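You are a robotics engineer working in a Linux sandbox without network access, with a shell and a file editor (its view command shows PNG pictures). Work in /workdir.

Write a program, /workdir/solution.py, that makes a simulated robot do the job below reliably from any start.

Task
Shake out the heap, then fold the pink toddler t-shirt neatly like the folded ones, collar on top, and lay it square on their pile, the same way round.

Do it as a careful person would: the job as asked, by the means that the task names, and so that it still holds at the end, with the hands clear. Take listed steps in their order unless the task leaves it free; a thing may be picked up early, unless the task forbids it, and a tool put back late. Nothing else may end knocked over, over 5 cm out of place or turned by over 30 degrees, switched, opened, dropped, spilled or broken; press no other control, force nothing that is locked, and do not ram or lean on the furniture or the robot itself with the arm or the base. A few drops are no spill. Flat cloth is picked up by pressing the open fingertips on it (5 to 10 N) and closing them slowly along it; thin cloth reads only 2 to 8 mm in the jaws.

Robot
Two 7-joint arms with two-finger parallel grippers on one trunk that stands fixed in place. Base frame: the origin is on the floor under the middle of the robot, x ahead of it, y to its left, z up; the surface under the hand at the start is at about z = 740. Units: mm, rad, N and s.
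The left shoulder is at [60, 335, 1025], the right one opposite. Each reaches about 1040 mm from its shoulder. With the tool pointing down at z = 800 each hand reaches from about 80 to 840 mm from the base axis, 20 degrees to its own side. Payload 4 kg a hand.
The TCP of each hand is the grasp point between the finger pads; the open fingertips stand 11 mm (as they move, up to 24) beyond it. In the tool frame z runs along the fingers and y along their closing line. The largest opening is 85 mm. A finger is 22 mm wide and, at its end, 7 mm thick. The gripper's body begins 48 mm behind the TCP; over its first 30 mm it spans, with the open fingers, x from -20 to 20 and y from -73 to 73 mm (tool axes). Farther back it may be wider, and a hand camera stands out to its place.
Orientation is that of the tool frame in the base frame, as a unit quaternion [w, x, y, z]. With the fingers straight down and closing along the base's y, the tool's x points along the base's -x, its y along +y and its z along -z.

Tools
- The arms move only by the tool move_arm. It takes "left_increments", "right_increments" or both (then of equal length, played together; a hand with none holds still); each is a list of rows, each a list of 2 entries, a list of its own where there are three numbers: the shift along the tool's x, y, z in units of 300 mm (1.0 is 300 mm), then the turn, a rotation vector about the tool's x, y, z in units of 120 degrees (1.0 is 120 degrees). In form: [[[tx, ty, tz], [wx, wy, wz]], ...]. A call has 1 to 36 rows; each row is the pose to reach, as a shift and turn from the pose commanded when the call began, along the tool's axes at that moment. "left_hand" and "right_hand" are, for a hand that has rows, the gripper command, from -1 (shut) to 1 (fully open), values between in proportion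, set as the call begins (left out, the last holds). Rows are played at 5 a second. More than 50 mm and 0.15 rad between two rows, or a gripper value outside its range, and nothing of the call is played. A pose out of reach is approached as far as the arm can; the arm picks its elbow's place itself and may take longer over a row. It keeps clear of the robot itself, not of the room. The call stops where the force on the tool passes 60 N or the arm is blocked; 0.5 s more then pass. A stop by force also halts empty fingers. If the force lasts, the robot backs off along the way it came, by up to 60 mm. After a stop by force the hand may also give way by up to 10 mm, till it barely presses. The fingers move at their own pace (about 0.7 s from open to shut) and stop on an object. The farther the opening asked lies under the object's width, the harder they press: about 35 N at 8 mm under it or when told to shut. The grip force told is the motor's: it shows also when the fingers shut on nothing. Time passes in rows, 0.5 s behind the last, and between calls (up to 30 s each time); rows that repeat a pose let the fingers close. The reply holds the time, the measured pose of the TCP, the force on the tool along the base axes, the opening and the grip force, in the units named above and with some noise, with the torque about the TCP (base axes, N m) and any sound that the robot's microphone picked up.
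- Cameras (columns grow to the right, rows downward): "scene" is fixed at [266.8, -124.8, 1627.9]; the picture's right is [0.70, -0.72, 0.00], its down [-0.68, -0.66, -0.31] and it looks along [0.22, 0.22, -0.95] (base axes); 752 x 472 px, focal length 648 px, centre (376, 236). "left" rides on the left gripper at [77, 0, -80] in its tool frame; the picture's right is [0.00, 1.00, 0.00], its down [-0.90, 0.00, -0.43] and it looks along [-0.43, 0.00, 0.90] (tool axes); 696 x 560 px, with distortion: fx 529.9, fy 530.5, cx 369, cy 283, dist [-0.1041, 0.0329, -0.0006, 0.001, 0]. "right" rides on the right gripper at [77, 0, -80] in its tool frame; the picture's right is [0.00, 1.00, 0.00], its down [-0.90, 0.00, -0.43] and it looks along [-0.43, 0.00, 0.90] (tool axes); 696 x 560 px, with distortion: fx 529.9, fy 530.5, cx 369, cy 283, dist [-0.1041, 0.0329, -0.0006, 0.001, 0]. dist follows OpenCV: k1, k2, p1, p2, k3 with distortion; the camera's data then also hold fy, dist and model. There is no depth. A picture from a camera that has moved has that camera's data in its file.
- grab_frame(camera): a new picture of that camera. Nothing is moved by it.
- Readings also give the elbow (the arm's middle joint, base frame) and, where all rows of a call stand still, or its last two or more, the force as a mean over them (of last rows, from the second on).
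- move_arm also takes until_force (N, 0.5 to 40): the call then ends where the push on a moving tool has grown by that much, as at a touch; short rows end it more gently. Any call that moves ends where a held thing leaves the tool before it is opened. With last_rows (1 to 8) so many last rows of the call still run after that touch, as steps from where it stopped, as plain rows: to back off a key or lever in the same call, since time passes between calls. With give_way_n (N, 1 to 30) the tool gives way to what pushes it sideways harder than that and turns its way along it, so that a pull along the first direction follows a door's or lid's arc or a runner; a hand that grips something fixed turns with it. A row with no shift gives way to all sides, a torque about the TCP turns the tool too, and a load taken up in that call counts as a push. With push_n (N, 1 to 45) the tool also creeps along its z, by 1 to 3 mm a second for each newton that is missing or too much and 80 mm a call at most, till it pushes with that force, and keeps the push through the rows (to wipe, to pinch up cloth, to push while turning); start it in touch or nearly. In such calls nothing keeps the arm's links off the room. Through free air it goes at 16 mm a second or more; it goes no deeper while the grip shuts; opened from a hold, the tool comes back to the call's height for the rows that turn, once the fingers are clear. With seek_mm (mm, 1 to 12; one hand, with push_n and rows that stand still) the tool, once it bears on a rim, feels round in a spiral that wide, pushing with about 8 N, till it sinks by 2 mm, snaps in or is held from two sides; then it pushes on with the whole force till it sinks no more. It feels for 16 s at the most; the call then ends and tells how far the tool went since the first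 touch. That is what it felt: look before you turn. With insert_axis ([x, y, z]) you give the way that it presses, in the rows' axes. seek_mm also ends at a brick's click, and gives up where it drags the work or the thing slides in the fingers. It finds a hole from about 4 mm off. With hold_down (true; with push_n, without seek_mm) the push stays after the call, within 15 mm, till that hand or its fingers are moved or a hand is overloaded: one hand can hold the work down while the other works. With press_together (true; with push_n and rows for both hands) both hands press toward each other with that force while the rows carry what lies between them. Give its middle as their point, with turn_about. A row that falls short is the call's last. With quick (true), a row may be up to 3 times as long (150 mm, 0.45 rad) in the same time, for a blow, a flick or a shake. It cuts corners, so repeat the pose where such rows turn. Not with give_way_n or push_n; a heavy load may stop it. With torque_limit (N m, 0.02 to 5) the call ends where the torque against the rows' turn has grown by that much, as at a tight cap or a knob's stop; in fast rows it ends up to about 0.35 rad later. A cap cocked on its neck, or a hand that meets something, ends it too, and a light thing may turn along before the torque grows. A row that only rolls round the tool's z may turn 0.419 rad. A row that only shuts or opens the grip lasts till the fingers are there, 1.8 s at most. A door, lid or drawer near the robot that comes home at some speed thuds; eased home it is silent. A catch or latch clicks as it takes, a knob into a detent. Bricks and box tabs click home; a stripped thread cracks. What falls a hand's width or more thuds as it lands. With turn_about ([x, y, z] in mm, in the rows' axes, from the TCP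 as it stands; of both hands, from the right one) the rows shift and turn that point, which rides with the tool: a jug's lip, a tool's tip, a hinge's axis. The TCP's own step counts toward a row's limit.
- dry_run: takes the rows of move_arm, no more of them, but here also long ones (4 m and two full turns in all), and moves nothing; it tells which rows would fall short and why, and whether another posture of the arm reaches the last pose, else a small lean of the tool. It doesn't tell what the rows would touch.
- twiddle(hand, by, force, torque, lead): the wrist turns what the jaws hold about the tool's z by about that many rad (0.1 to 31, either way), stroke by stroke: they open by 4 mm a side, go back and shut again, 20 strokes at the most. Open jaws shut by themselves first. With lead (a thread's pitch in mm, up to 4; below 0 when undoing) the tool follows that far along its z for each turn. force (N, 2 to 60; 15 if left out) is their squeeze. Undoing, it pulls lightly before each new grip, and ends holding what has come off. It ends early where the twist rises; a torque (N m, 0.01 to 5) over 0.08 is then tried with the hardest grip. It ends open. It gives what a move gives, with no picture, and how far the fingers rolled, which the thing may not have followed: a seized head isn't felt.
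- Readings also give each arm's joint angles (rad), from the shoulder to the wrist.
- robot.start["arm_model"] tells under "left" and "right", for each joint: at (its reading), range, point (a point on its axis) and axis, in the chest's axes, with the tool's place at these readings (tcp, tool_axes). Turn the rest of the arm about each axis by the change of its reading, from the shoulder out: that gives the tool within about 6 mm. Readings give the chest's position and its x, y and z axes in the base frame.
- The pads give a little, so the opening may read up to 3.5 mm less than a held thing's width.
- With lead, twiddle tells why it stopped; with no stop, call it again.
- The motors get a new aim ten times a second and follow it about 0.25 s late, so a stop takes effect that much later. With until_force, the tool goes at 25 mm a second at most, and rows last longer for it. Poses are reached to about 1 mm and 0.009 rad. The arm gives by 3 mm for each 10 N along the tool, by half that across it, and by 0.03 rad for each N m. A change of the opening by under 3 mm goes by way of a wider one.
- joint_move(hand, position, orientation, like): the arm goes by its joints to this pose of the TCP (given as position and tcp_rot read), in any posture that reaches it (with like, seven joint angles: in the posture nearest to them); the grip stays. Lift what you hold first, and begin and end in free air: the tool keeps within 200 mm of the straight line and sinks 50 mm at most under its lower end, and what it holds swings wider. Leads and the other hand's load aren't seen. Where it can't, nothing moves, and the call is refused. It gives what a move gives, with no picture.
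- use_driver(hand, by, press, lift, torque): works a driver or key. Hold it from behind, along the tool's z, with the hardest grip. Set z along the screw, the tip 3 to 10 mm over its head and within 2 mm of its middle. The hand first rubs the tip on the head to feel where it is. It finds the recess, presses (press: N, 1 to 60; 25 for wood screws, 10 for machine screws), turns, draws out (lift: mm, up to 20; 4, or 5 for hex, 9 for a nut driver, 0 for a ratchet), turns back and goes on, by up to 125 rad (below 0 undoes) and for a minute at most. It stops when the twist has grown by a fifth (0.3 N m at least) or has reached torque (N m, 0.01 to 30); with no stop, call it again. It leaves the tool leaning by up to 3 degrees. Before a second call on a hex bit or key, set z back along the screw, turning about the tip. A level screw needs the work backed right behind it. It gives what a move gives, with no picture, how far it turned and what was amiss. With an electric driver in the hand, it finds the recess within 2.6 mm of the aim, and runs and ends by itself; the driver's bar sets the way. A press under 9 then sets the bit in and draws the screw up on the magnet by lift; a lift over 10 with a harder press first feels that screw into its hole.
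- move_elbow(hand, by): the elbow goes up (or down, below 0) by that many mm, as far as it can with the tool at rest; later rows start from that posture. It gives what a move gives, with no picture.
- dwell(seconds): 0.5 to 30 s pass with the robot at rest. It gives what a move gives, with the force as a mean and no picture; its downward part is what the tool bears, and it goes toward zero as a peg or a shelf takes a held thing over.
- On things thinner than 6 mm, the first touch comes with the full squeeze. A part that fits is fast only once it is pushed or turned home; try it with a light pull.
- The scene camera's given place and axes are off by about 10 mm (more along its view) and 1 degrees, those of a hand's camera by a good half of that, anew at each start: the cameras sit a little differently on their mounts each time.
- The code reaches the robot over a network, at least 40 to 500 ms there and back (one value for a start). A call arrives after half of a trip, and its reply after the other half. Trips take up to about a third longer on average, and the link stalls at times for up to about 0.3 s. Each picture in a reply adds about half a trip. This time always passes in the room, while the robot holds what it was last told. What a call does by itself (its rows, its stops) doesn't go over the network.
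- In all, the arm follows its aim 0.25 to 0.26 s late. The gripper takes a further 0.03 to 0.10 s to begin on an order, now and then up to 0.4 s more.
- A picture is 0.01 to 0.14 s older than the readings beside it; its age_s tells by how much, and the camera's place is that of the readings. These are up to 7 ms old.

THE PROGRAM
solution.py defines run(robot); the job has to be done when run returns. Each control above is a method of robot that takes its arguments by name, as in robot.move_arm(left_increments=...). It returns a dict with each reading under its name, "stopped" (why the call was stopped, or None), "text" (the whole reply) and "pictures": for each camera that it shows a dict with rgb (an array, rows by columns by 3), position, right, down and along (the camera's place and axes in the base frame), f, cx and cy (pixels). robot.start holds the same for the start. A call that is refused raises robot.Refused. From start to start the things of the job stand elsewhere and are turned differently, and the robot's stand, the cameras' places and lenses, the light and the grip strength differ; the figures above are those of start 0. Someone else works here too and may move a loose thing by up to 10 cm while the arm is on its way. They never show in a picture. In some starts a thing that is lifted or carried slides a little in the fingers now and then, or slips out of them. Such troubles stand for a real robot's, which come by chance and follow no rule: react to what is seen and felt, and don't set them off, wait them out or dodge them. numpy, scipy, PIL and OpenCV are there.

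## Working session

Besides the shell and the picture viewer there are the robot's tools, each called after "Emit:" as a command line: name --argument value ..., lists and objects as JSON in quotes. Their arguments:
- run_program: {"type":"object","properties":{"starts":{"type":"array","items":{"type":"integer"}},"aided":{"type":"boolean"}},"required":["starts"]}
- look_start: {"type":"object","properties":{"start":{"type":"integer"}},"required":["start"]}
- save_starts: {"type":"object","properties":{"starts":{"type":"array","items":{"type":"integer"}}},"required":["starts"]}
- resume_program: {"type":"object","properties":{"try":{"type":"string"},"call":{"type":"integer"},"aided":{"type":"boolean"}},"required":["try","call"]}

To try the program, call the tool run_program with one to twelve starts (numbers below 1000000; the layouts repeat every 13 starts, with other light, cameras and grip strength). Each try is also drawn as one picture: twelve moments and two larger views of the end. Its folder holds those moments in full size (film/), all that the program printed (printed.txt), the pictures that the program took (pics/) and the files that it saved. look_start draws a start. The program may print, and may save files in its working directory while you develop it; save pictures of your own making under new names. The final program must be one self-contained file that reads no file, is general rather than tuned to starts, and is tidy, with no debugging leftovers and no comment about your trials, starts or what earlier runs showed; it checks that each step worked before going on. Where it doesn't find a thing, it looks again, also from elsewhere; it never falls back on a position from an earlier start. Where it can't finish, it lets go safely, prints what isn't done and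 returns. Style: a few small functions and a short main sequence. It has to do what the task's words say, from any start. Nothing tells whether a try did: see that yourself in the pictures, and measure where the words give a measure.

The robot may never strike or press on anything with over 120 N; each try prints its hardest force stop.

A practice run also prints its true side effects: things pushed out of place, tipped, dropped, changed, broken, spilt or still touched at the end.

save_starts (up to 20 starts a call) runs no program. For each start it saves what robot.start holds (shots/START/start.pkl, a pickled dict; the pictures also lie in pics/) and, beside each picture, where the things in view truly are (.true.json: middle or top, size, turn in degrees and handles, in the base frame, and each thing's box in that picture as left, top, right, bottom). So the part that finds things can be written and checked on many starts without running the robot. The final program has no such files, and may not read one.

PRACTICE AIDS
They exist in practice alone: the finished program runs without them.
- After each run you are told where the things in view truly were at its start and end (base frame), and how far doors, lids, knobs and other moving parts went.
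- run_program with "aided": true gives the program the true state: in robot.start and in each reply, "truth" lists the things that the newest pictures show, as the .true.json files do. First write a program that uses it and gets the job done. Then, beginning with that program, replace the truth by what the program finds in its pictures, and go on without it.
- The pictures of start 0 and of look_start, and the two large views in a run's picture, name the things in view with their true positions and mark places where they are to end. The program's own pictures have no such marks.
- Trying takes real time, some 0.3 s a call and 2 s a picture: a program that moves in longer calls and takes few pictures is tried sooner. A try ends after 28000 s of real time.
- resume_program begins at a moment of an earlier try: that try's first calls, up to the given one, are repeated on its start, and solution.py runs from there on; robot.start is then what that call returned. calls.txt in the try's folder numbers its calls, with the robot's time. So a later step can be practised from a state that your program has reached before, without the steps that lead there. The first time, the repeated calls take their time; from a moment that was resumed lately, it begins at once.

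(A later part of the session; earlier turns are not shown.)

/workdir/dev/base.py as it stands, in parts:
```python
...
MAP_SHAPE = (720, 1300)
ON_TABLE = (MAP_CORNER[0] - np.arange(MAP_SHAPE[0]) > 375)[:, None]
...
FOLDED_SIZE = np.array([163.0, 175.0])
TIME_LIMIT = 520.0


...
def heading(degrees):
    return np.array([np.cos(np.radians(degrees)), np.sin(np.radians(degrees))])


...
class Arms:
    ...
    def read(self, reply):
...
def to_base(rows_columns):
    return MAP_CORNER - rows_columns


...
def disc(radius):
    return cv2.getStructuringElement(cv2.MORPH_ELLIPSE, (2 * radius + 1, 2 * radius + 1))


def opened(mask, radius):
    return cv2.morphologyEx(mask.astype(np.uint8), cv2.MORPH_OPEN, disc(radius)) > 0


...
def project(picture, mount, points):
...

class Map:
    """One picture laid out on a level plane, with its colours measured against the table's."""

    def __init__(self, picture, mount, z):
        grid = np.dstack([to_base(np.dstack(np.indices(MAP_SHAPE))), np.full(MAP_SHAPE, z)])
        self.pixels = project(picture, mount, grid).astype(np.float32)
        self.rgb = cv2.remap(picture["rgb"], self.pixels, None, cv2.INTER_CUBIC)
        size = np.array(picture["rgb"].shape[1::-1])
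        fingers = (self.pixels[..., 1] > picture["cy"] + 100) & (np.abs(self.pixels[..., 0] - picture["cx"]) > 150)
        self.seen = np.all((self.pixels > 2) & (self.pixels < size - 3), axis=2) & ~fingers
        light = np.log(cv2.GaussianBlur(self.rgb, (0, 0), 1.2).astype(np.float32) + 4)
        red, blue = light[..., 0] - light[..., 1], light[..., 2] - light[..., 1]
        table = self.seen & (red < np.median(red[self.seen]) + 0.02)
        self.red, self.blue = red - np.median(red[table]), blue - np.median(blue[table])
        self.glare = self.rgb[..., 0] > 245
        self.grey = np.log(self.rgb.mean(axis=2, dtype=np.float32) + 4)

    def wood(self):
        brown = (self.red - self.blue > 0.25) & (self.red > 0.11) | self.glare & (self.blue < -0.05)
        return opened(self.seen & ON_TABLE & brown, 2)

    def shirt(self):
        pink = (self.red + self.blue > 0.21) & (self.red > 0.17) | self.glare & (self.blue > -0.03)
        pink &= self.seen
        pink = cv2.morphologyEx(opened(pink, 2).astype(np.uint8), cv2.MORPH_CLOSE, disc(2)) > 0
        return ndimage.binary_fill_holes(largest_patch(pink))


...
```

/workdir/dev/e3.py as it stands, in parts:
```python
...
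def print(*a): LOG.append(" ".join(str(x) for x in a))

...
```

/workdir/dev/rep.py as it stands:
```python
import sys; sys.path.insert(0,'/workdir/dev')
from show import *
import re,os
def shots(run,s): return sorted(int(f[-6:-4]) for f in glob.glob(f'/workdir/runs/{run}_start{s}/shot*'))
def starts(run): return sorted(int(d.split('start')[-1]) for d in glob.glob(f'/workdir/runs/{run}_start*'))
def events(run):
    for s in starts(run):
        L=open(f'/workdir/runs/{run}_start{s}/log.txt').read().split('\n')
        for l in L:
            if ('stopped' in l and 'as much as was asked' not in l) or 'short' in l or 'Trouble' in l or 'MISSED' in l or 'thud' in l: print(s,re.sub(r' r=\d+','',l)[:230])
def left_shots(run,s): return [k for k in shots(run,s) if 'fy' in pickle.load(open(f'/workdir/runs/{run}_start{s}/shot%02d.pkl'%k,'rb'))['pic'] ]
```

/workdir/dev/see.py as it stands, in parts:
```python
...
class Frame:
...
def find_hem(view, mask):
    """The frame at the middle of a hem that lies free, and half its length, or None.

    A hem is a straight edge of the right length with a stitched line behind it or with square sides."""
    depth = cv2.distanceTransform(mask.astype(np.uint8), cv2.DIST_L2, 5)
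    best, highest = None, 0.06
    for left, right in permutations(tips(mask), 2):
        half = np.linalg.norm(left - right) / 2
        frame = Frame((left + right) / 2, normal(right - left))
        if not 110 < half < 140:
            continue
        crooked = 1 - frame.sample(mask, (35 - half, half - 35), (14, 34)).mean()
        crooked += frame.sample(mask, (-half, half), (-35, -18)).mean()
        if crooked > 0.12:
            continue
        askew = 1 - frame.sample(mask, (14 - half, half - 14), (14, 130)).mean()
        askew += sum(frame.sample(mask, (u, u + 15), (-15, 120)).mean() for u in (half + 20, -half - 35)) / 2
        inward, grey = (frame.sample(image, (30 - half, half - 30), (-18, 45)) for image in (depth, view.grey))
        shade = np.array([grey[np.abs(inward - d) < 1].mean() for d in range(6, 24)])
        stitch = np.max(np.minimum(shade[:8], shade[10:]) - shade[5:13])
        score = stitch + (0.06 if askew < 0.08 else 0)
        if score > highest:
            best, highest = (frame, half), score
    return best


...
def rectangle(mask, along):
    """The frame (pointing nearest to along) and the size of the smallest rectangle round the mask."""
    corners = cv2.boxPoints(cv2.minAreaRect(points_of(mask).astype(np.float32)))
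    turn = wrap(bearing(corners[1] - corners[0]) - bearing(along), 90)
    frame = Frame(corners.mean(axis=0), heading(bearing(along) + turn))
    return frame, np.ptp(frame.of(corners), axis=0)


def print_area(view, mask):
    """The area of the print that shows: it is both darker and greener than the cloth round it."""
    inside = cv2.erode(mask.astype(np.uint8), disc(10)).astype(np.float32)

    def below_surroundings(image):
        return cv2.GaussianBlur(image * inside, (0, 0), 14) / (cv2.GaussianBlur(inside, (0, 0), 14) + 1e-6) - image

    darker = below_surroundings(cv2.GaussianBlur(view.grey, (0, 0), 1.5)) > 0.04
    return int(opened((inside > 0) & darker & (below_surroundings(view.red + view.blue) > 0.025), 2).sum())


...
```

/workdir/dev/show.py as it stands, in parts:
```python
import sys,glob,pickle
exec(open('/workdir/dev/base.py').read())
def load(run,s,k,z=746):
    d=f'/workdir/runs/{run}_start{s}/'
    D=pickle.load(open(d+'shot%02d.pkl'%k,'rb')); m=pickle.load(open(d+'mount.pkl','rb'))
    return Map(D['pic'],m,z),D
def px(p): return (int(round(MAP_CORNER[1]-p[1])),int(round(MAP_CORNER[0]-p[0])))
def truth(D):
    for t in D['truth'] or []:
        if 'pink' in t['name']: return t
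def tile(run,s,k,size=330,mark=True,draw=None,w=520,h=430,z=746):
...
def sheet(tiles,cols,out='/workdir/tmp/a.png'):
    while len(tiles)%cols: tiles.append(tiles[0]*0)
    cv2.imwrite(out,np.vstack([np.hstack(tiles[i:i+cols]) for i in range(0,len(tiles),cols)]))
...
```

View /workdir/tmp/b.png

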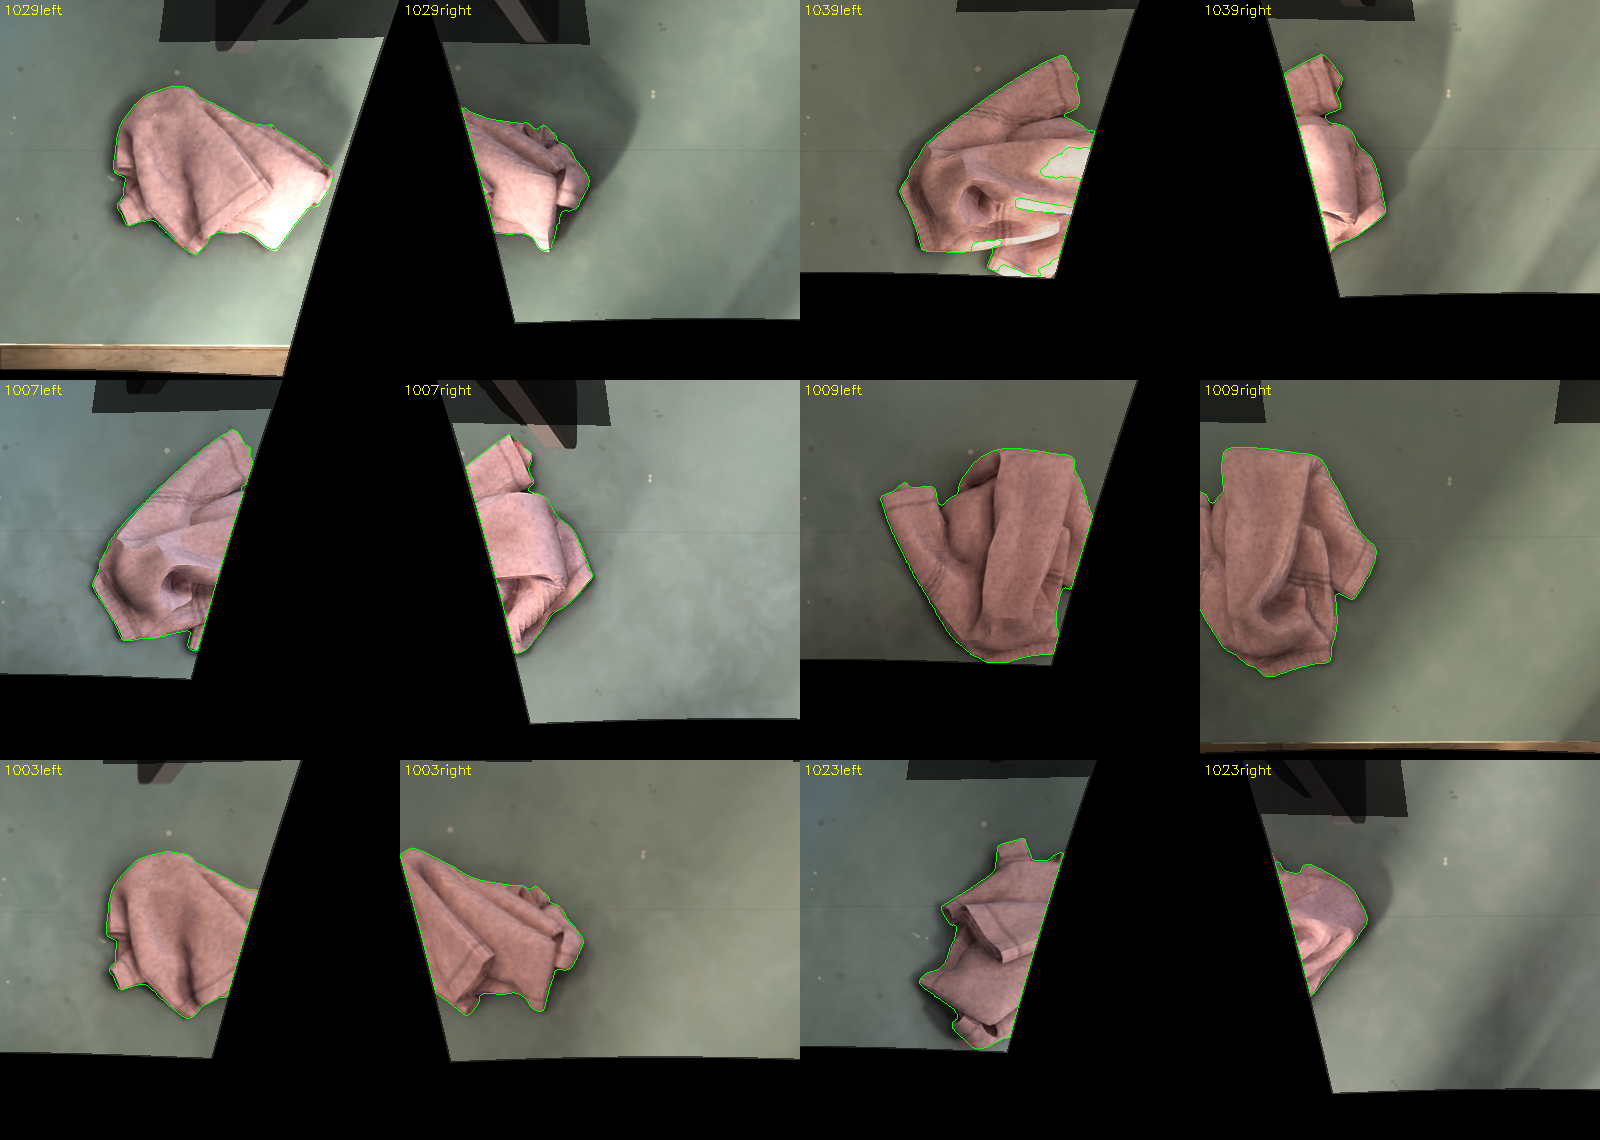

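```bash
cd /workdir && cat > tmp/s7.py <<'E'
import sys; sys.path.insert(0,'/workdir/dev')
from rep import *
import json
def pr(s,c,pts):
    S=pickle.load(open(f'shots/{s}/start.pkl','rb')); M=Map(S['pictures'][c],np.zeros(7),750)
    for x,y in pts:
        r,cc=300+y,(520 if c=='left' else 650)+x
        print(s,c,(x,y),cv2.blur(M.rgb,(5,5))[r,cc],round(float(M.red[r,cc]),2),round(float(M.blue[r,cc]),2))
pr(1039,'left',[(275,160),(240,205),(215,270),(250,180),(180,180),(100,100),(150,265)])
pr(1029,'left',[(280,220),(260,200),(180,150),(290,280),(310,230),(50,100),(250,320)])
pr(1029,'right',[(100,200),(140,240),(200,300),(300,200)])
pr(1039,'right',[(110,180),(120,210),(250,250),(300,100)])
# colour statistics of board, pink and green cloth
rows=[]
for s in range(1000,1040):
    S=pickle.load(open(f'shots/{s}/start.pkl','rb')); M=Map(S['pictures']['left'],np.zeros(7),746)
    th=json.load(open(f'shots/{s}/pics/000_left.true.json'))['things']
    b=[t for t in th if 'board' in t['name']]
    if not b: continue
    b=b[0]; g=to_base(np.dstack(np.indices(MAP_SHAPE)))-b['centre'][:2]
    uv=np.abs(g@np.transpose([heading(b['yaw']),heading(b['yaw']+90)]))
    dark=cv2.dilate((M.rgb.max(2)<50).astype('u1'),disc(8))>0
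    cand=M.seen&~dark&(uv[...,0]<92)&(uv[...,1]<112)
    w=cand&(M.red>0.08); gr=cand&~w
    p=cv2.erode(M.shirt().astype('u1'),disc(5))>0
    f=lambda m,a: np.percentile(a[m],[2,50,98]).round(2) if m.any() else None
    print(s,'wood r',f(w,M.red),'b',f(w,M.blue),'r+b',f(w,M.red+M.blue),'| pink r',f(p,M.red),'b',f(p,M.blue),'r+b',f(p,M.red+M.blue), 'max',S['pictures']['left']['rgb'].max((0,1)))
E
python3 tmp/s7.py | tr -s ' '
```

```text
1039 left (275, 160) [224 215 203] 0.08 0.1
1039 left (240, 205) [227 217 205] 0.08 0.09
1039 left (215, 270) [227 207 196] 0.12 0.09
1039 left (250, 180) [219 172 157] 0.27 0.06
1039 left (180, 180) [184 136 128] 0.33 0.08
1039 left (100, 100) [100 101 85] 0.03 -0.01
1039 left (150, 265) [122 125 107] 0.01 0.0
1029 left (280, 220) [255 255 255] 0.12 0.06
1029 left (260, 200) [245 198 185] 0.34 -0.0
1029 left (180, 150) [154 114 110] 0.41 0.03
1029 left (290, 280) [191 206 183] 0.05 -0.05
1029 left (310, 230) [166 177 157] 0.06 -0.05
1029 left (50, 100) [115 129 118] 0.01 -0.02
1029 left (250, 320) [197 212 192] 0.05 -0.03
1029 right (100, 200) [235 179 168] 0.36 0.05
1029 right (140, 240) [253 234 222] 0.17 0.06
1029 right (200, 300) [140 154 137] -0.0 -0.0
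1029 right (300, 200) [139 150 135] 0.01 0.01
1039 right (110, 180) [127 99 90] 0.27 0.07
1039 right (120, 210) [237 204 185] 0.17 0.06
1039 right (250, 250) [105 109 95] -0.01 0.01
1039 right (300, 100) [125 130 111] -0.01 -0.01
1000 wood r [0.11 0.23 0.25] b [-0.19 -0.13 -0.09] r+b [0.01 0.09 0.11] | pink r [0.31 0.35 0.48] b [0.01 0.07 0.1 ] r+b [0.39 0.42 0.52] max [255 208 204]
1001 wood r [0.1 0.22 0.27] b [-0.21 -0.14 -0.09] r+b [-0.01 0.08 0.1 ] | pink r [0.31 0.33 0.44] b [0.07 0.09 0.12] r+b [0.39 0.42 0.54] max [255 234 198]
1002 wood r [0.09 0.24 0.27] b [-0.19 -0.15 -0.07] r+b [-0.02 0.08 0.11] | pink r [0.34 0.38 0.54] b [0.02 0.04 0.07] r+b [0.39 0.41 0.57] max [254 202 197]
1003 wood r [0.09 0.23 0.27] b [-0.2 -0.14 -0.05] r+b [-0.02 0.09 0.11] | pink r [0.35 0.39 0.46] b [0.01 0.03 0.07] r+b [0.39 0.42 0.51] max [253 228 191]
1004 wood r [0.1 0.23 0.27] b [-0.19 -0.14 -0.1 ] r+b [-0.02 0.09 0.12] | pink r [0.33 0.36 0.46] b [0.05 0.08 0.1 ] r+b [0.41 0.44 0.55] max [239 212 175]
1005 wood r [0.11 0.23 0.28] b [-0.21 -0.14 -0.09] r+b [0. 0.08 0.1 ] | pink r [0.32 0.34 0.41] b [0.05 0.07 0.09] r+b [0.39 0.41 0.48] max [235 217 185]
1006 wood r [0.09 0.23 0.26] b [-0.18 -0.14 -0.1 ] r+b [-0.02 0.09 0.11] | pink r [0.33 0.36 0.42] b [0.05 0.08 0.09] r+b [0.41 0.43 0.49] max [225 195 164]
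1007 wood r [0.1 0.21 0.27] b [-0.2 -0.13 -0.07] r+b [-0. 0.08 0.11] | pink r [0.33 0.4 0.53] b [-0.03 0.02 0.08] r+b [0.39 0.42 0.56] max [229 224 205]
1008 wood r [0.1 0.24 0.28] b [-0.2 -0.16 -0.06] r+b [-0.02 0.08 0.12] | pink r [0.32 0.34 0.42] b [0.05 0.08 0.1 ] r+b [0.39 0.42 0.51] max [202 178 164]
1009 wood r [0.12 0.24 0.28] b [-0.21 -0.16 -0.08] r+b [0.01 0.08 0.11] | pink r [0.36 0.4 0.49] b [0.01 0.03 0.07] r+b [0.4 0.43 0.52] max [201 160 139]
1010 wood r [0.09 0.23 0.26] b [-0.19 -0.14 -0.1 ] r+b [-0.02 0.09 0.1 ] | pink r [0.33 0.35 0.45] b [0.04 0.08 0.1 ] r+b [0.39 0.42 0.53] max [255 237 209]
1011 wood r [0.13 0.24 0.27] b [-0.19 -0.15 -0.06] r+b [0.04 0.1 0.12] | pink r [0.33 0.36 0.47] b [0.04 0.08 0.1 ] r+b [0.41 0.44 0.56] max [226 210 190]
1012 wood r [0.09 0.24 0.28] b [-0.2 -0.14 -0.09] r+b [-0.02 0.09 0.12] | pink r [0.33 0.34 0.44] b [0.05 0.08 0.1 ] r+b [0.4 0.42 0.52] max [209 192 165]
1013 wood r [0.1 0.24 0.27] b [-0.21 -0.15 -0.08] r+b [-0.02 0.08 0.12] | pink r [0.33 0.35 0.5 ] b [0.06 0.08 0.11] r+b [0.4 0.43 0.6 ] max [216 187 160]
1014 wood r [0.1 0.23 0.26] b [-0.2 -0.15 -0.1 ] r+b [-0.01 0.07 0.1 ] | pink r [0.33 0.36 0.47] b [0.05 0.08 0.1 ] r+b [0.4 0.43 0.56] max [255 239 210]
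1015 wood r [0.09 0.23 0.28] b [-0.2 -0.14 -0.07] r+b [-0.02 0.09 0.11] | pink r [0.33 0.34 0.53] b [0.05 0.08 0.11] r+b [0.39 0.43 0.62] max [248 222 186]
1016 wood r [0.11 0.23 0.27] b [-0.2 -0.15 -0.06] r+b [-0. 0.09 0.13] | pink r [0.33 0.35 0.43] b [0.05 0.08 0.1 ] r+b [0.4 0.44 0.51] max [229 199 170]
1017 wood r [0.09 0.23 0.27] b [-0.2 -0.15 -0.07] r+b [-0.02 0.08 0.11] | pink r [0.32 0.36 0.47] b [0.06 0.08 0.11] r+b [0.41 0.44 0.56] max [209 179 147]
1019 wood r [0.09 0.23 0.26] b [-0.19 -0.14 0. ] r+b [-0.02 0.09 0.16] | pink r [0.32 0.33 0.41] b [0.06 0.09 0.1 ] r+b [0.4 0.42 0.5 ] max [255 238 209]
1020 wood r [0.09 0.23 0.27] b [-0.2 -0.14 -0.07] r+b [-0.02 0.09 0.11] | pink r [0.33 0.36 0.47] b [0.04 0.08 0.1 ] r+b [0.4 0.44 0.56] max [246 215 181]
1021 wood r [0.1 0.24 0.27] b [-0.2 -0.15 -0.08] r+b [-0.01 0.09 0.12] | pink r [0.33 0.34 0.41] b [0.05 0.09 0.11] r+b [0.4 0.43 0.52] max [236 213 189]
1022 wood r [0.1 0.23 0.26] b [-0.19 -0.14 -0.11] r+b [-0.01 0.09 0.11] | pink r [0.32 0.34 0.47] b [0.03 0.08 0.09] r+b [0.39 0.42 0.54] max [249 227 197]
1023 wood r [0.09 0.22 0.28] b [-0.2 -0.13 -0.09] r+b [-0. 0.09 0.12] | pink r [0.36 0.39 0.53] b [-0. 0.02 0.06] r+b [0.39 0.41 0.56] max [213 192 169]
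1024 wood r [0.11 0.23 0.28] b [-0.22 -0.16 -0.08] r+b [-0.01 0.08 0.1 ] | pink r [0.32 0.34 0.51] b [0.05 0.08 0.1 ] r+b [0.4 0.42 0.58] max [255 218 173]
1025 wood r [0.1 0.22 0.26] b [-0.19 -0.14 -0.11] r+b [-0.02 0.08 0.11] | pink r [0.34 0.36 0.47] b [0.03 0.05 0.07] r+b [0.39 0.41 0.52] max [255 212 197]
1026 wood r [0.1 0.23 0.27] b [-0.18 -0.13 -0.07] r+b [-0.01 0.1 0.13] | pink r [0.33 0.35 0.47] b [0.05 0.09 0.11] r+b [0.41 0.44 0.57] max [251 226 180]
1027 wood r [0.1 0.23 0.26] b [-0.2 -0.14 -0.09] r+b [-0.01 0.09 0.11] | pink r [0.32 0.35 0.52] b [0.04 0.06 0.08] r+b [0.38 0.41 0.58] max [230 208 174]
1028 wood r [0.1 0.22 0.28] b [-0.21 -0.13 -0.07] r+b [-0. 0.08 0.11] | pink r [0.32 0.34 0.5 ] b [0.05 0.08 0.1 ] r+b [0.39 0.42 0.58] max [222 198 159]
1029 wood r [0.09 0.21 0.24] b [-0.15 -0.11 -0.01] r+b [0.04 0.1 0.13] | pink r [0.12 0.38 0.46] b [0. 0.03 0.06] r+b [0.17 0.4 0.49] max [255 255 255]
1030 wood r [0.1 0.23 0.26] b [-0.19 -0.13 -0.09] r+b [-0.02 0.09 0.12] | pink r [0.33 0.37 0.54] b [0.05 0.08 0.11] r+b [0.39 0.45 0.62] max [206 182 158]
1032 wood r [0.09 0.23 0.26] b [-0.19 -0.14 -0.1 ] r+b [-0.02 0.09 0.12] | pink r [0.33 0.34 0.43] b [0.05 0.09 0.11] r+b [0.4 0.43 0.52] max [215 192 159]
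1033 wood r [0.09 0.24 0.27] b [-0.2 -0.14 -0.06] r+b [-0.02 0.09 0.12] | pink r [0.32 0.38 0.49] b [-0.01 0.01 0.06] r+b [0.34 0.4 0.5 ] max [255 250 224]
1034 wood r [0.09 0.24 0.27] b [-0.2 -0.16 -0.06] r+b [-0.02 0.08 0.11] | pink r [0.33 0.35 0.43] b [0.04 0.08 0.1 ] r+b [0.4 0.43 0.52] max [215 188 161]
1035 wood r [0.09 0.21 0.25] b [-0.17 -0.11 -0.01] r+b [0.02 0.1 0.18] | pink r [0.33 0.36 0.46] b [0.03 0.05 0.08] r+b [0.39 0.42 0.52] max [228 178 168]
1036 wood r [0.1 0.24 0.27] b [-0.21 -0.15 -0.09] r+b [-0.03 0.09 0.11] | pink r [0.33 0.34 0.44] b [0.06 0.07 0.1 ] r+b [0.39 0.42 0.52] max [236 214 183]
1037 wood r [0.15 0.24 0.27] b [-0.2 -0.15 -0.07] r+b [0.04 0.08 0.11] | pink r [0.35 0.38 0.5 ] b [0.02 0.05 0.08] r+b [0.39 0.42 0.55] max [207 177 145]
1038 wood r [0.09 0.23 0.26] b [-0.19 -0.14 0.07] r+b [-0.02 0.08 0.21] | pink r [0.32 0.34 0.43] b [0.04 0.07 0.09] r+b [0.39 0.41 0.5 ] max [242 221 201]
1039 wood r [0.11 0.21 0.26] b [-0.21 -0.12 -0.02] r+b [0.03 0.09 0.12] | pink r [0.19 0.36 0.47] b [0.03 0.06 0.14] r+b [0.26 0.43 0.54] max [245 232 225]
```

View /workdir/runs/010_start23/film.png

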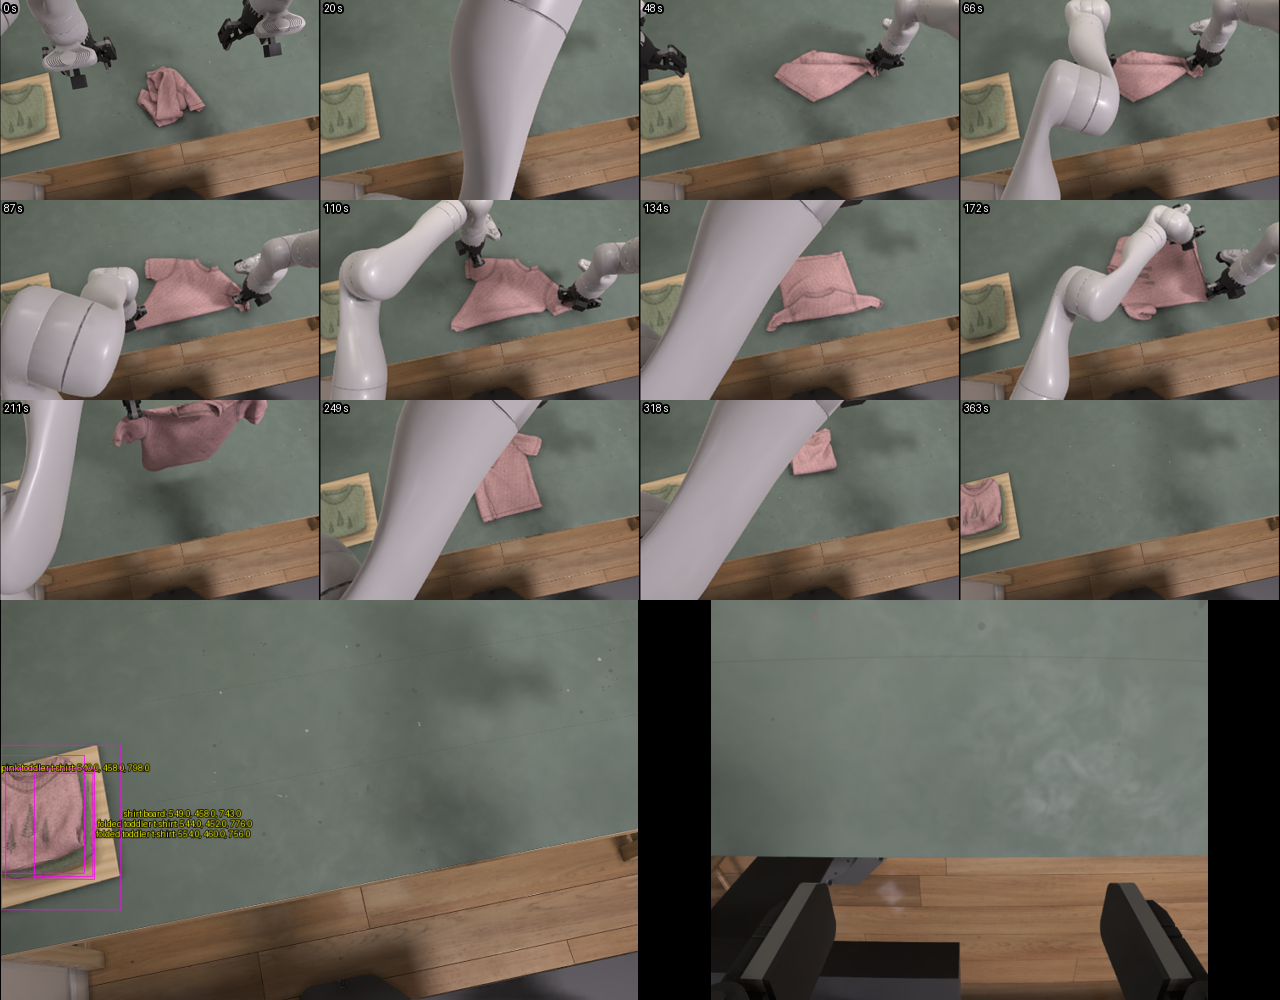

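```bash
cd /workdir && cat > tmp/s8.py <<'E'
import sys; sys.path.insert(0,'/workdir/dev')
from rep import *
def log(*a): pass
exec(open('/workdir/dev/see.py').read())
for s in starts('010'):
    M,D=load('010',s,5,745); m=M.shirt(); f,size=rectangle(m,(1,0))
    c=[truth(pickle.load(open(f'/workdir/runs/010_start{s}/shot%02d.pkl'%k,'rb')))for k in (1,2,3,4,5)]
    print(s,round(m.sum()/size.prod(),2),np.ptp([t['centre'] for t in c if t],axis=0))
T=[]
for s,ks in ((16,(30,31,32,35,36)),(20,(13,14,15,18,19)),(23,(14,15,16,19,20))):
    T+=[tile('010',s,k,320,mark=False,w=(420 if i<3 else 260),h=(420 if i<3 else 260),z=(746,746,748,755,800)[i]) for i,k in enumerate(ks)]
sheet(T,5)
E
python3 tmp/s8.py; cat dev/fake.py tmp/k.py
```

```text
13 0.76 [0. 0. 0.]
14 0.73 [0. 0. 0.]
15 0.73 [0. 0. 0.]
16 0.76 [0. 0. 0.]
17 0.74 [0. 0. 0.]
18 0.73 [0. 0. 0.]
19 0.75 [0. 0. 0.]
20 0.74 [0. 0. 0.]
21 0.75 [0. 0. 0.]
22 0.73 [0. 0. 0.]
23 0.76 [0. 0. 0.]
24 0.74 [0. 0. 0.]
"""Kinematic stand-in: replays recorded pictures, follows rows with my own IK, reports gaps and reach errors."""
import sys,pickle,os; sys.path.insert(0,'/workdir/dev')
import kin,kin2,numpy as np
from scipy.spatial.transform import Rotation as R
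class Fake:
    Refused=RuntimeError
    def __init__(s,start=3,pics=None,quiet=False):
        s.start=pickle.load(open(f'/workdir/shots/{start}/start.pkl','rb')); s.M=s.start['arm_model']; s.pics=pics; s.t=0; s.quiet=quiet
        s.p={h:np.array(s.start[h+'_position'],float) for h in ('left','right')}
        s.R={h:R.from_quat(np.roll(s.start[h+'_tcp_rot'],-1)) for h in s.p}
        s.q={h:np.array(s.M[h]['at']) for h in s.p}; s.pts={h:kin.fk(s.M[h],s.q[h])[2] for h in s.p}; s.w={h:85 for h in s.p}
    def reply(s):
        r=dict(stopped=None,text='',time=s.t)
        for h in s.p: r.update({h+'_position':s.p[h].copy(),h+'_tcp_rot':np.roll(s.R[h].as_quat(),1),h+'_force':[0,0,6],h+'_gripper_width':s.w[h],h+'_elbow':s.pts[h][3]})
        return r
    def dwell(s,seconds): return s.reply()
    def grab_frame(s,camera): return dict(s.reply(),pictures={camera:s.pics.pop(0) if camera=='left' else {}})
    def move_arm(s,**k):
        H=[h for h in s.p if h+'_increments' in k]; p0=dict(s.p); R0=dict(s.R); gap=1e9; err=0; q7=0; ey=0; low=1e9
        n=len(k[H[0]+'_increments']); assert n<=36
        for i in range(n):
            for h in H:
                t,w=k[h+'_increments'][i]; p=p0[h]+R0[h].apply(np.array(t)*300); r=R0[h]*R.from_rotvec(np.array(w)*120,degrees=True)
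                f=3 if k.get('quick') else 1
                assert np.linalg.norm(p-s.p[h])<=50*f and (s.R[h].inv()*r).magnitude()<=.15*f,('row too long',np.linalg.norm(p-s.p[h]),(s.R[h].inv()*r).magnitude())
                s.p[h],s.R[h]=p,r
                s.q[h],e,a,s.pts[h]=kin.ik(s.M[h],s.q[h],p,r.as_matrix()); err=max(err,e+300*a); q7=max(q7,abs(s.q[h][6])); ey=max(ey,s.pts['left'][:,1].max())
            c=[np.vstack([np.linspace(a,b,12) for L in [[s.pts[h][1],s.pts[h][3],s.pts[h][5],s.p[h]-s.R[h].apply([0,0,100])]] for a,b in zip(L,L[1:])]) for h in s.p]
            gap=min(gap,np.linalg.norm(c[0][:,None]-c[1],axis=2).min()-92)
            if k.get('until_force') and i>=2: break
        for h in H:
            if h+'_hand' in k: s.w[h]=max(4,(k[h+'_hand']+1)*42.5)
        s.t+=n*.2+.6
        if gap<50 or err>3 or q7>2.9 or ey>520:
            f=sys._getframe(1); N=[]
            while f: N.append(f.f_code.co_name); f=f.f_back
            print('  ',[x for x in N if x not in('play','move','call','<module>')][:3],'gap %.0f err %.0f q7 %.1f ey %.0f'%(gap,err,q7,ey),{h:np.round(s.p[h]).tolist() for h in H})
        return dict(s.reply(),stopped='force' if k.get('until_force') else None)
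import sys,os; sys.path.insert(0,'/workdir/dev')
from fake import *
import pickle as _pickle
exec(open('/workdir/solution.py').read().split('# ---- development')[0]); log=lambda *a:print('.',*a) if a[0] not in('pinch','span') else None
os.chdir('/workdir/tmp')
P=lambda s,k:pickle.load(open(f'/workdir/runs/009_start{s}/shot%02d.pkl'%k,'rb'))['pic']
for s in (4,0):
    r=Fake(s,[P(s,k) for k in (1,2,3,4,4,5,6,7,8,9,10,11,13,13,12,14)])
    run(r); print(r.t)
arms=Arms(r)
class Ey(Eye):
    def __init__(s): s.arms=arms
eye=Ey(); r.pics=[None]*99
for c in ((440,-50),(440,-400),(750,500),(480,470),(680,-400),(520,420),(680,100)):
  for h in (1240,1150,1110):
    eye.picture_of(np.array(c),h)
print('fetch')
for spot in ((660,306),(598,480),(500,430),(760,-70),(420,-400),(400,100)):
    eye.picture_of(WORK); hang_by_one(arms,np.array(spot,float),np.array([0,1.]))
print('slips')
for fr,turn in ((Frame((660,-70),(-1,0)),0),(Frame((430,-70),(1,0)),0)):
  for lost in HANDS:
   for at in (5,8,9):
    eye.picture_of(WORK); n=[0]; mv=r.move_arm
    def f(**k):
        out=mv(**k); n[0]+=1
        if n[0]==at+3: r.w[lost]=0; out=dict(r.reply(),stopped='slip')
        return out
    r.move_arm=f
    try: hang_by_hem(arms,fr,share_out(fr.at([110,6]),fr.at([-110,6]))); print('no trouble')
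    except Trouble as t: set_down(arms)
    r.move_arm=mv
```

View /workdir/tmp/a.png

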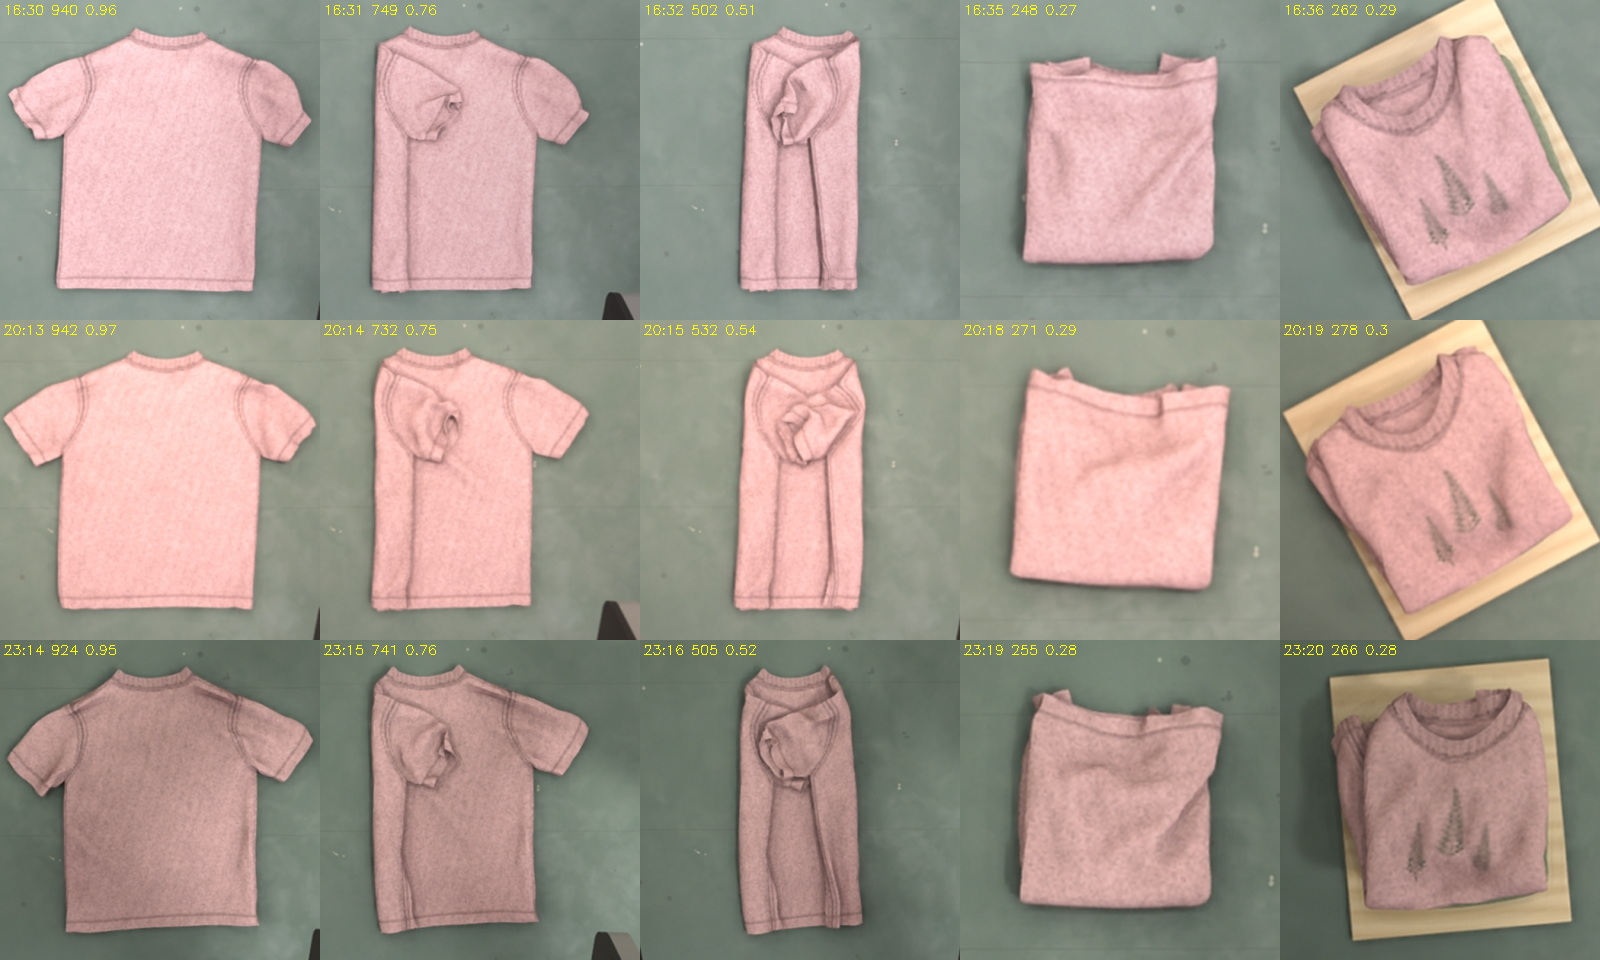

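```bash
cd /workdir && for s in 16 20 23; do echo == $s; grep -E -B1 -A12 "^strip" runs/010_start$s/log.txt | sed -E 's/ r=[0-9]+//' | grep -E "shot|strip|pinch \{|fold<|press_and|let_go" | cut -c1-200;  grep -A3 "pile<" runs/010_start$s/log.txt | grep shot | head -1; done; cat > tmp/s9.py <<'E'
import sys; sys.path.insert(0,'/workdir/dev')
from rep import *
T=[]
for s,ks in ((16,(32,35)),(20,(15,18)),(23,(16,19))):
  for k in ks:
    M,D=load('010',s,k,757); im=M.rgb[:,:,::-1].copy()
    for y in range(-200,60,50): cv2.line(im,px((900,y)),px((300,y)),(255,255,0),1)
    im=cv2.resize(im[200:620,640:900],None,fx=1,fy=1); T.append(im)
sheet(T,6)
E
python3 tmp/s9.py
```

```text
== 16
#287 shirt<look_at_strip<fold_sides shot32 (0.51, [[420.0, -103.0, 757.0], [421.0, -37.0, 756.0], [670.0, -105.0, 753.0], [657.0, -56.0, 765.0]], [751.0, -87.0, 742.0], 773.0)
strip [155. 348.] [154. 154. 151. 147. 148.] [-0. -0. -1. -1. -3.]
pinch {'left': [423.0, -1.0, 764.0, 268.0, -0.0, -5.0], 'right': [426.0, -121.0, 764.0, -272.0, 0.0, 5.0]} 49
#291 press_and_close<pinch t=543.2 | l [422, 1, 767] F[-0.6, 0.5, 4.7] w30.9 e104 | r [426, -120, 768] F[-0.7, -0.4, 6.3] w30.2 e-262 
#292 press_and_close<pinch t=544.4 | l [423, 0, 767] F[1.9, 0.5, 6.2] w3.3 e104 | r [427, -119, 769] F[0.9, -0.4, 6.5] w3.3 e-261 
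#293 fold<fold_in_half t=550.4 | l [723, -8, 783] F[0.2, -0.3, 0.5] w3.3 e135 | r [716, -131, 788] F[-0.7, 0.5, 0.7] w3.3 e-274 
#294 let_go<fold t=551.6 | l [723, -8, 783] F[-0.5, -0.7, -0.1] w30.1 e135 | r [715, -131, 787] F[0.1, -0.8, -0.8] w30.0 e-274 
#295 let_go<fold t=553.9 | l [724, 51, 922] F[0.4, -0.1, -0.1] w30.5 e178 | r [715, -190, 924] F[0.1, 0.7, 0.9] w30.0 e-309 
#298 pile<fold_and_stack<run shot33 (0.27, [[753.0, -117.0, 743.0], [747.0, -44.0, 746.0], [661.0, -108.0, 750.0], [650.0, -51.0, 763.0]], [741.0, -87.0, 742.0], 777.0)
#298 pile<fold_and_stack<run shot33 (0.27, [[753.0, -117.0, 743.0], [747.0, -44.0, 746.0], [661.0, -108.0, 750.0], [650.0, -51.0, 763.0]], [741.0, -87.0, 742.0], 777.0)
== 20
#117 shirt<look_at_strip<fold_sides shot15 (0.54, [[424.0, -111.0, 752.0], [424.0, -31.0, 756.0], [669.0, -103.0, 748.0], [674.0, -61.0, 762.0]], [752.0, -80.0, 742.0], 776.0)
strip [169. 343.] [166. 165. 162. 158. 159.] [ 1. -2. -1. -3. -5.]
pinch {'left': [427.0, -1.0, 764.0, 268.0, -0.0, -4.0], 'right': [427.0, -132.0, 764.0, -272.0, 0.0, 4.0]} 57
#121 press_and_close<pinch t=267.3 | l [429, -1, 767] F[-0.7, 1.4, 5.4] w29.9 e70 | r [430, -132, 767] F[-0.4, -1.2, 5.7] w29.7 e-272 
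#122 press_and_close<pinch t=269.0 | l [431, -1, 768] F[1.6, -0.2, 6.7] w3.2 e70 | r [432, -131, 768] F[0.8, 0.2, 6.3] w3.1 e-272 
#123 fold<fold_in_half t=275.2 | l [720, -10, 784] F[-0.2, -0.7, -0.1] w3.2 e115 | r [714, -144, 785] F[0.8, 0.1, 0.7] w3.1 e-284 
#124 let_go<fold t=276.5 | l [720, -10, 783] F[-0.1, -0.4, 0.1] w30.4 e115 | r [714, -144, 785] F[0.0, 0.4, 0.1] w30.1 e-284 
#125 let_go<fold t=278.5 | l [721, 50, 924] F[1.0, 0.6, 0.2] w30.4 e155 | r [713, -204, 923] F[-0.3, 0.3, 0.5] w30.1 e-316 
#128 pile<fold_and_stack<run shot16 (0.29, [[746.0, -144.0, 742.0], [760.0, -39.0, 748.0], [657.0, -103.0, 747.0], [662.0, -59.0, 762.0]], [741.0, -81.0, 742.0], 775.0)
#128 pile<fold_and_stack<run shot16 (0.29, [[746.0, -144.0, 742.0], [760.0, -39.0, 748.0], [657.0, -103.0, 747.0], [662.0, -59.0, 762.0]], [741.0, -81.0, 742.0], 775.0)
== 23
#131 shirt<look_at_strip<fold_sides shot16 (0.52, [[428.0, -104.0, 758.0], [424.0, -27.0, 752.0], [663.0, -72.0, 761.0], [681.0, -23.0, 767.0]], [755.0, -57.0, 742.0], 776.0)
strip [160. 349.] [158. 159. 157. 152. 148.] [-1.  0. -1. -2. -2.]
pinch {'left': [429.0, -3.0, 764.0, 272.0, 0.0, -4.0], 'right': [441.0, -126.0, 764.0, -268.0, -0.0, 4.0]} 52
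#135 press_and_close<pinch t=292.2 | l [431, -1, 767] F[-0.4, 1.0, 6.3] w30.6 e133 | r [441, -126, 767] F[-0.2, -1.5, 6.3] w30.4 e-197 
#136 press_and_close<pinch t=293.6 | l [432, -2, 767] F[1.5, -1.4, 6.1] w3.4 e136 | r [442, -126, 768] F[1.4, -0.9, 4.8] w3.1 e-196 
#137 fold<fold_in_half t=300.8 | l [732, 10, 781] F[-0.2, -0.6, -0.2] w3.4 e161 | r [732, -117, 784] F[0.4, 0.1, -0.1] w3.1 e-205 
#138 let_go<fold t=302.2 | l [731, 10, 781] F[0.3, -0.1, -0.2] w29.9 e162 | r [732, -117, 782] F[-0.4, 0.7, 0.3] w30.2 e-205 
#139 let_go<fold t=304.1 | l [735, 67, 927] F[-0.8, 0.2, -0.1] w30.4 e206 | r [729, -176, 926] F[-1.0, -0.4, -0.4] w30.2 e-241 
#142 pile<fold_and_stack<run shot17 (0.28, [[754.0, -121.0, 742.0], [766.0, -15.0, 743.0], [651.0, -76.0, 760.0], [668.0, -19.0, 758.0]], [741.0, -58.0, 742.0], 777.0)
#142 pile<fold_and_stack<run shot17 (0.28, [[754.0, -121.0, 742.0], [766.0, -15.0, 743.0], [651.0, -76.0, 760.0], [668.0, -19.0, 758.0]], [741.0, -58.0, 742.0], 777.0)
```

View /workdir/tmp/a.png

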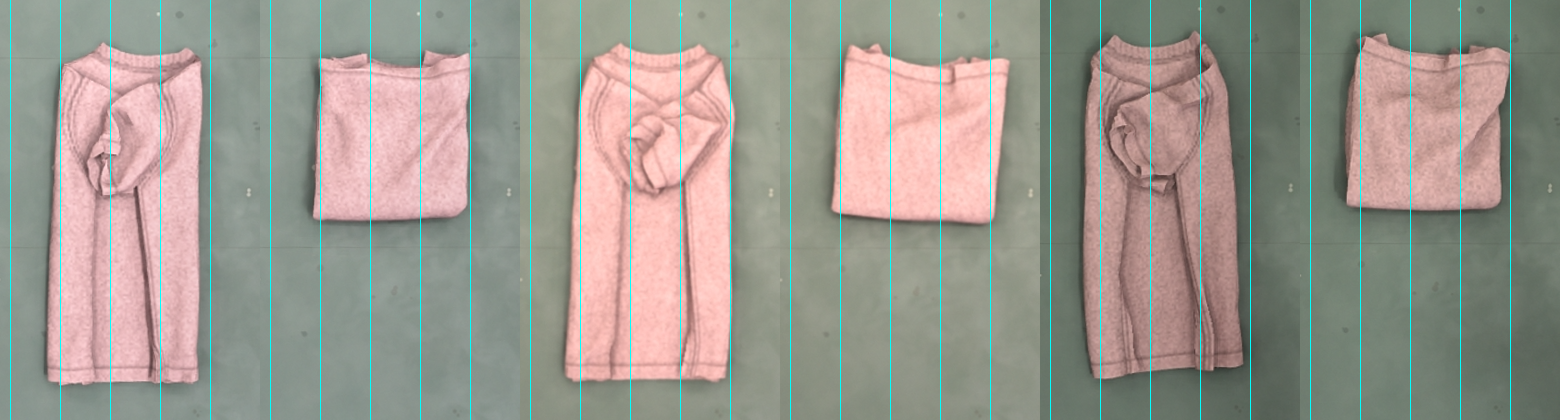

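```bash
cd /workdir && grep -h -oE "\| l \[[^|]*e-?[0-9]+" runs/010_start*/log.txt | awk '{e=substr($NF,2)+0; if(e>480) print e, $3,$4,$5}' | sort -n | tail -8
mkdir -p old/010 && cp dev/base.py dev/see.py dev/main.py old/010/
python3 - <<'E'
import re
p='/workdir/dev/base.py'; s=open(p).read()
def rep(a,b):
    global s
    assert s.count(a)==1,(a,s.count(a)); s=s.replace(a,b)
rep('''TIME_LIMIT = 520.0
''','''FINGER_CORNERS = np.array([[-42.5, 20.0, 110.0], [42.5, 20.0, 110.0]])  # in the camera's axes, fully open
LAST_RESTART = 700.0
LAST_HANG = 900.0
''')
rep('''        size = np.array(picture["rgb"].shape[1::-1])
        fingers = (self.pixels[..., 1] > picture["cy"] + 100) & (np.abs(self.pixels[..., 0] - picture["cx"]) > 150)
        self.seen = np.all((self.pixels > 2) & (self.pixels < size - 3), axis=2) & ~fingers
''','''        size = np.array(picture["rgb"].shape[1::-1])
        self.seen = np.all((self.pixels > 2) & (self.pixels < size - 3), axis=2)
        self.seen &= ~behind_fingers(picture, mount, self.pixels)
''')
rep('''class Map:
''','''def behind_fingers(picture, mount, pixels):
    axes = np.array([picture["right"], picture["down"], picture["along"]], float)
    left, right = project(picture, mount, picture["position"] + FINGER_CORNERS @ axes)
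    column, row = pixels[..., 0], pixels[..., 1]
    return (row > min(left[1], right[1]) - 8) & ((column < left[0] + 25) | (column > right[0] - 25))


class Map:
''')
rep('''        self.glare = self.rgb[..., 0] > 245
''','''        self.pink = self.red + self.blue  # stays the same in warm and in cold light
''')
rep('''        brown = (self.red - self.blue > 0.25) & (self.red > 0.11) | self.glare & (self.blue < -0.05)
        return opened(self.seen & ON_TABLE & brown, 2)
''','''        brown = (self.red - self.blue > 0.25) & (self.red > 0.11)
        glaring = (self.rgb[..., 0] > 245) & (self.blue < -0.05)
        return opened(self.seen & ON_TABLE & (brown | glaring) & (self.pink < 0.2), 2)
''')
rep('''        pink = (self.red + self.blue > 0.21) & (self.red > 0.17) | self.glare & (self.blue > -0.03)
        pink &= self.seen
''','''        glaring = (self.rgb[..., 0] > 200) & (self.pink > 0.14) & (self.blue > -0.03)
        pink = self.seen & ((self.pink > 0.21) & (self.red > 0.17) | glaring)
''')
open(p,'w').write(s)
p='/workdir/dev/see.py'; s=open(p).read()
rep("best, highest = None, 0.06","best, highest = None, 0.059")
rep("score = stitch + (0.06 if askew < 0.08 else 0)","score = max(stitch, 0) + (0.06 if askew < 0.08 else 0)")
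rep("below_surroundings(view.red + view.blue)","below_surroundings(view.pink)")
open(p,'w').write(s)
E
cat > tmp/s10.py <<'E'
import sys; sys.path.insert(0,'/workdir/dev')
from rep import *
T=[]
for s in starts('010'):
    D=pickle.load(open(f'/workdir/runs/010_start{s}/shot06.pkl','rb')); m=pickle.load(open(f'/workdir/runs/010_start{s}/mount.pkl','rb'))
    p=D['pic']; im=p['rgb'][:,:,::-1].copy()
    b=behind_fingers(p,m,np.dstack(np.indices(im.shape[:2])[::-1]))
    cs,_=cv2.findContours(b.astype('u1'),cv2.RETR_LIST,cv2.CHAIN_APPROX_NONE); cv2.drawContours(im,cs,-1,(0,255,255),1)
    T.append(cv2.resize(im[320:],None,fx=.7,fy=.7))
sheet(T,3)
E
python3 tmp/s10.py
```

```text
500 [537, 380, 1192]
507 [504, 335, 1149]
508 [504, 335, 1149]
514 [495, 358, 1147]
519 [594, 367, 1151]
522 [503, 379, 1195]
542 [514, 452, 1151]
572 [564, 456, 1151]
```

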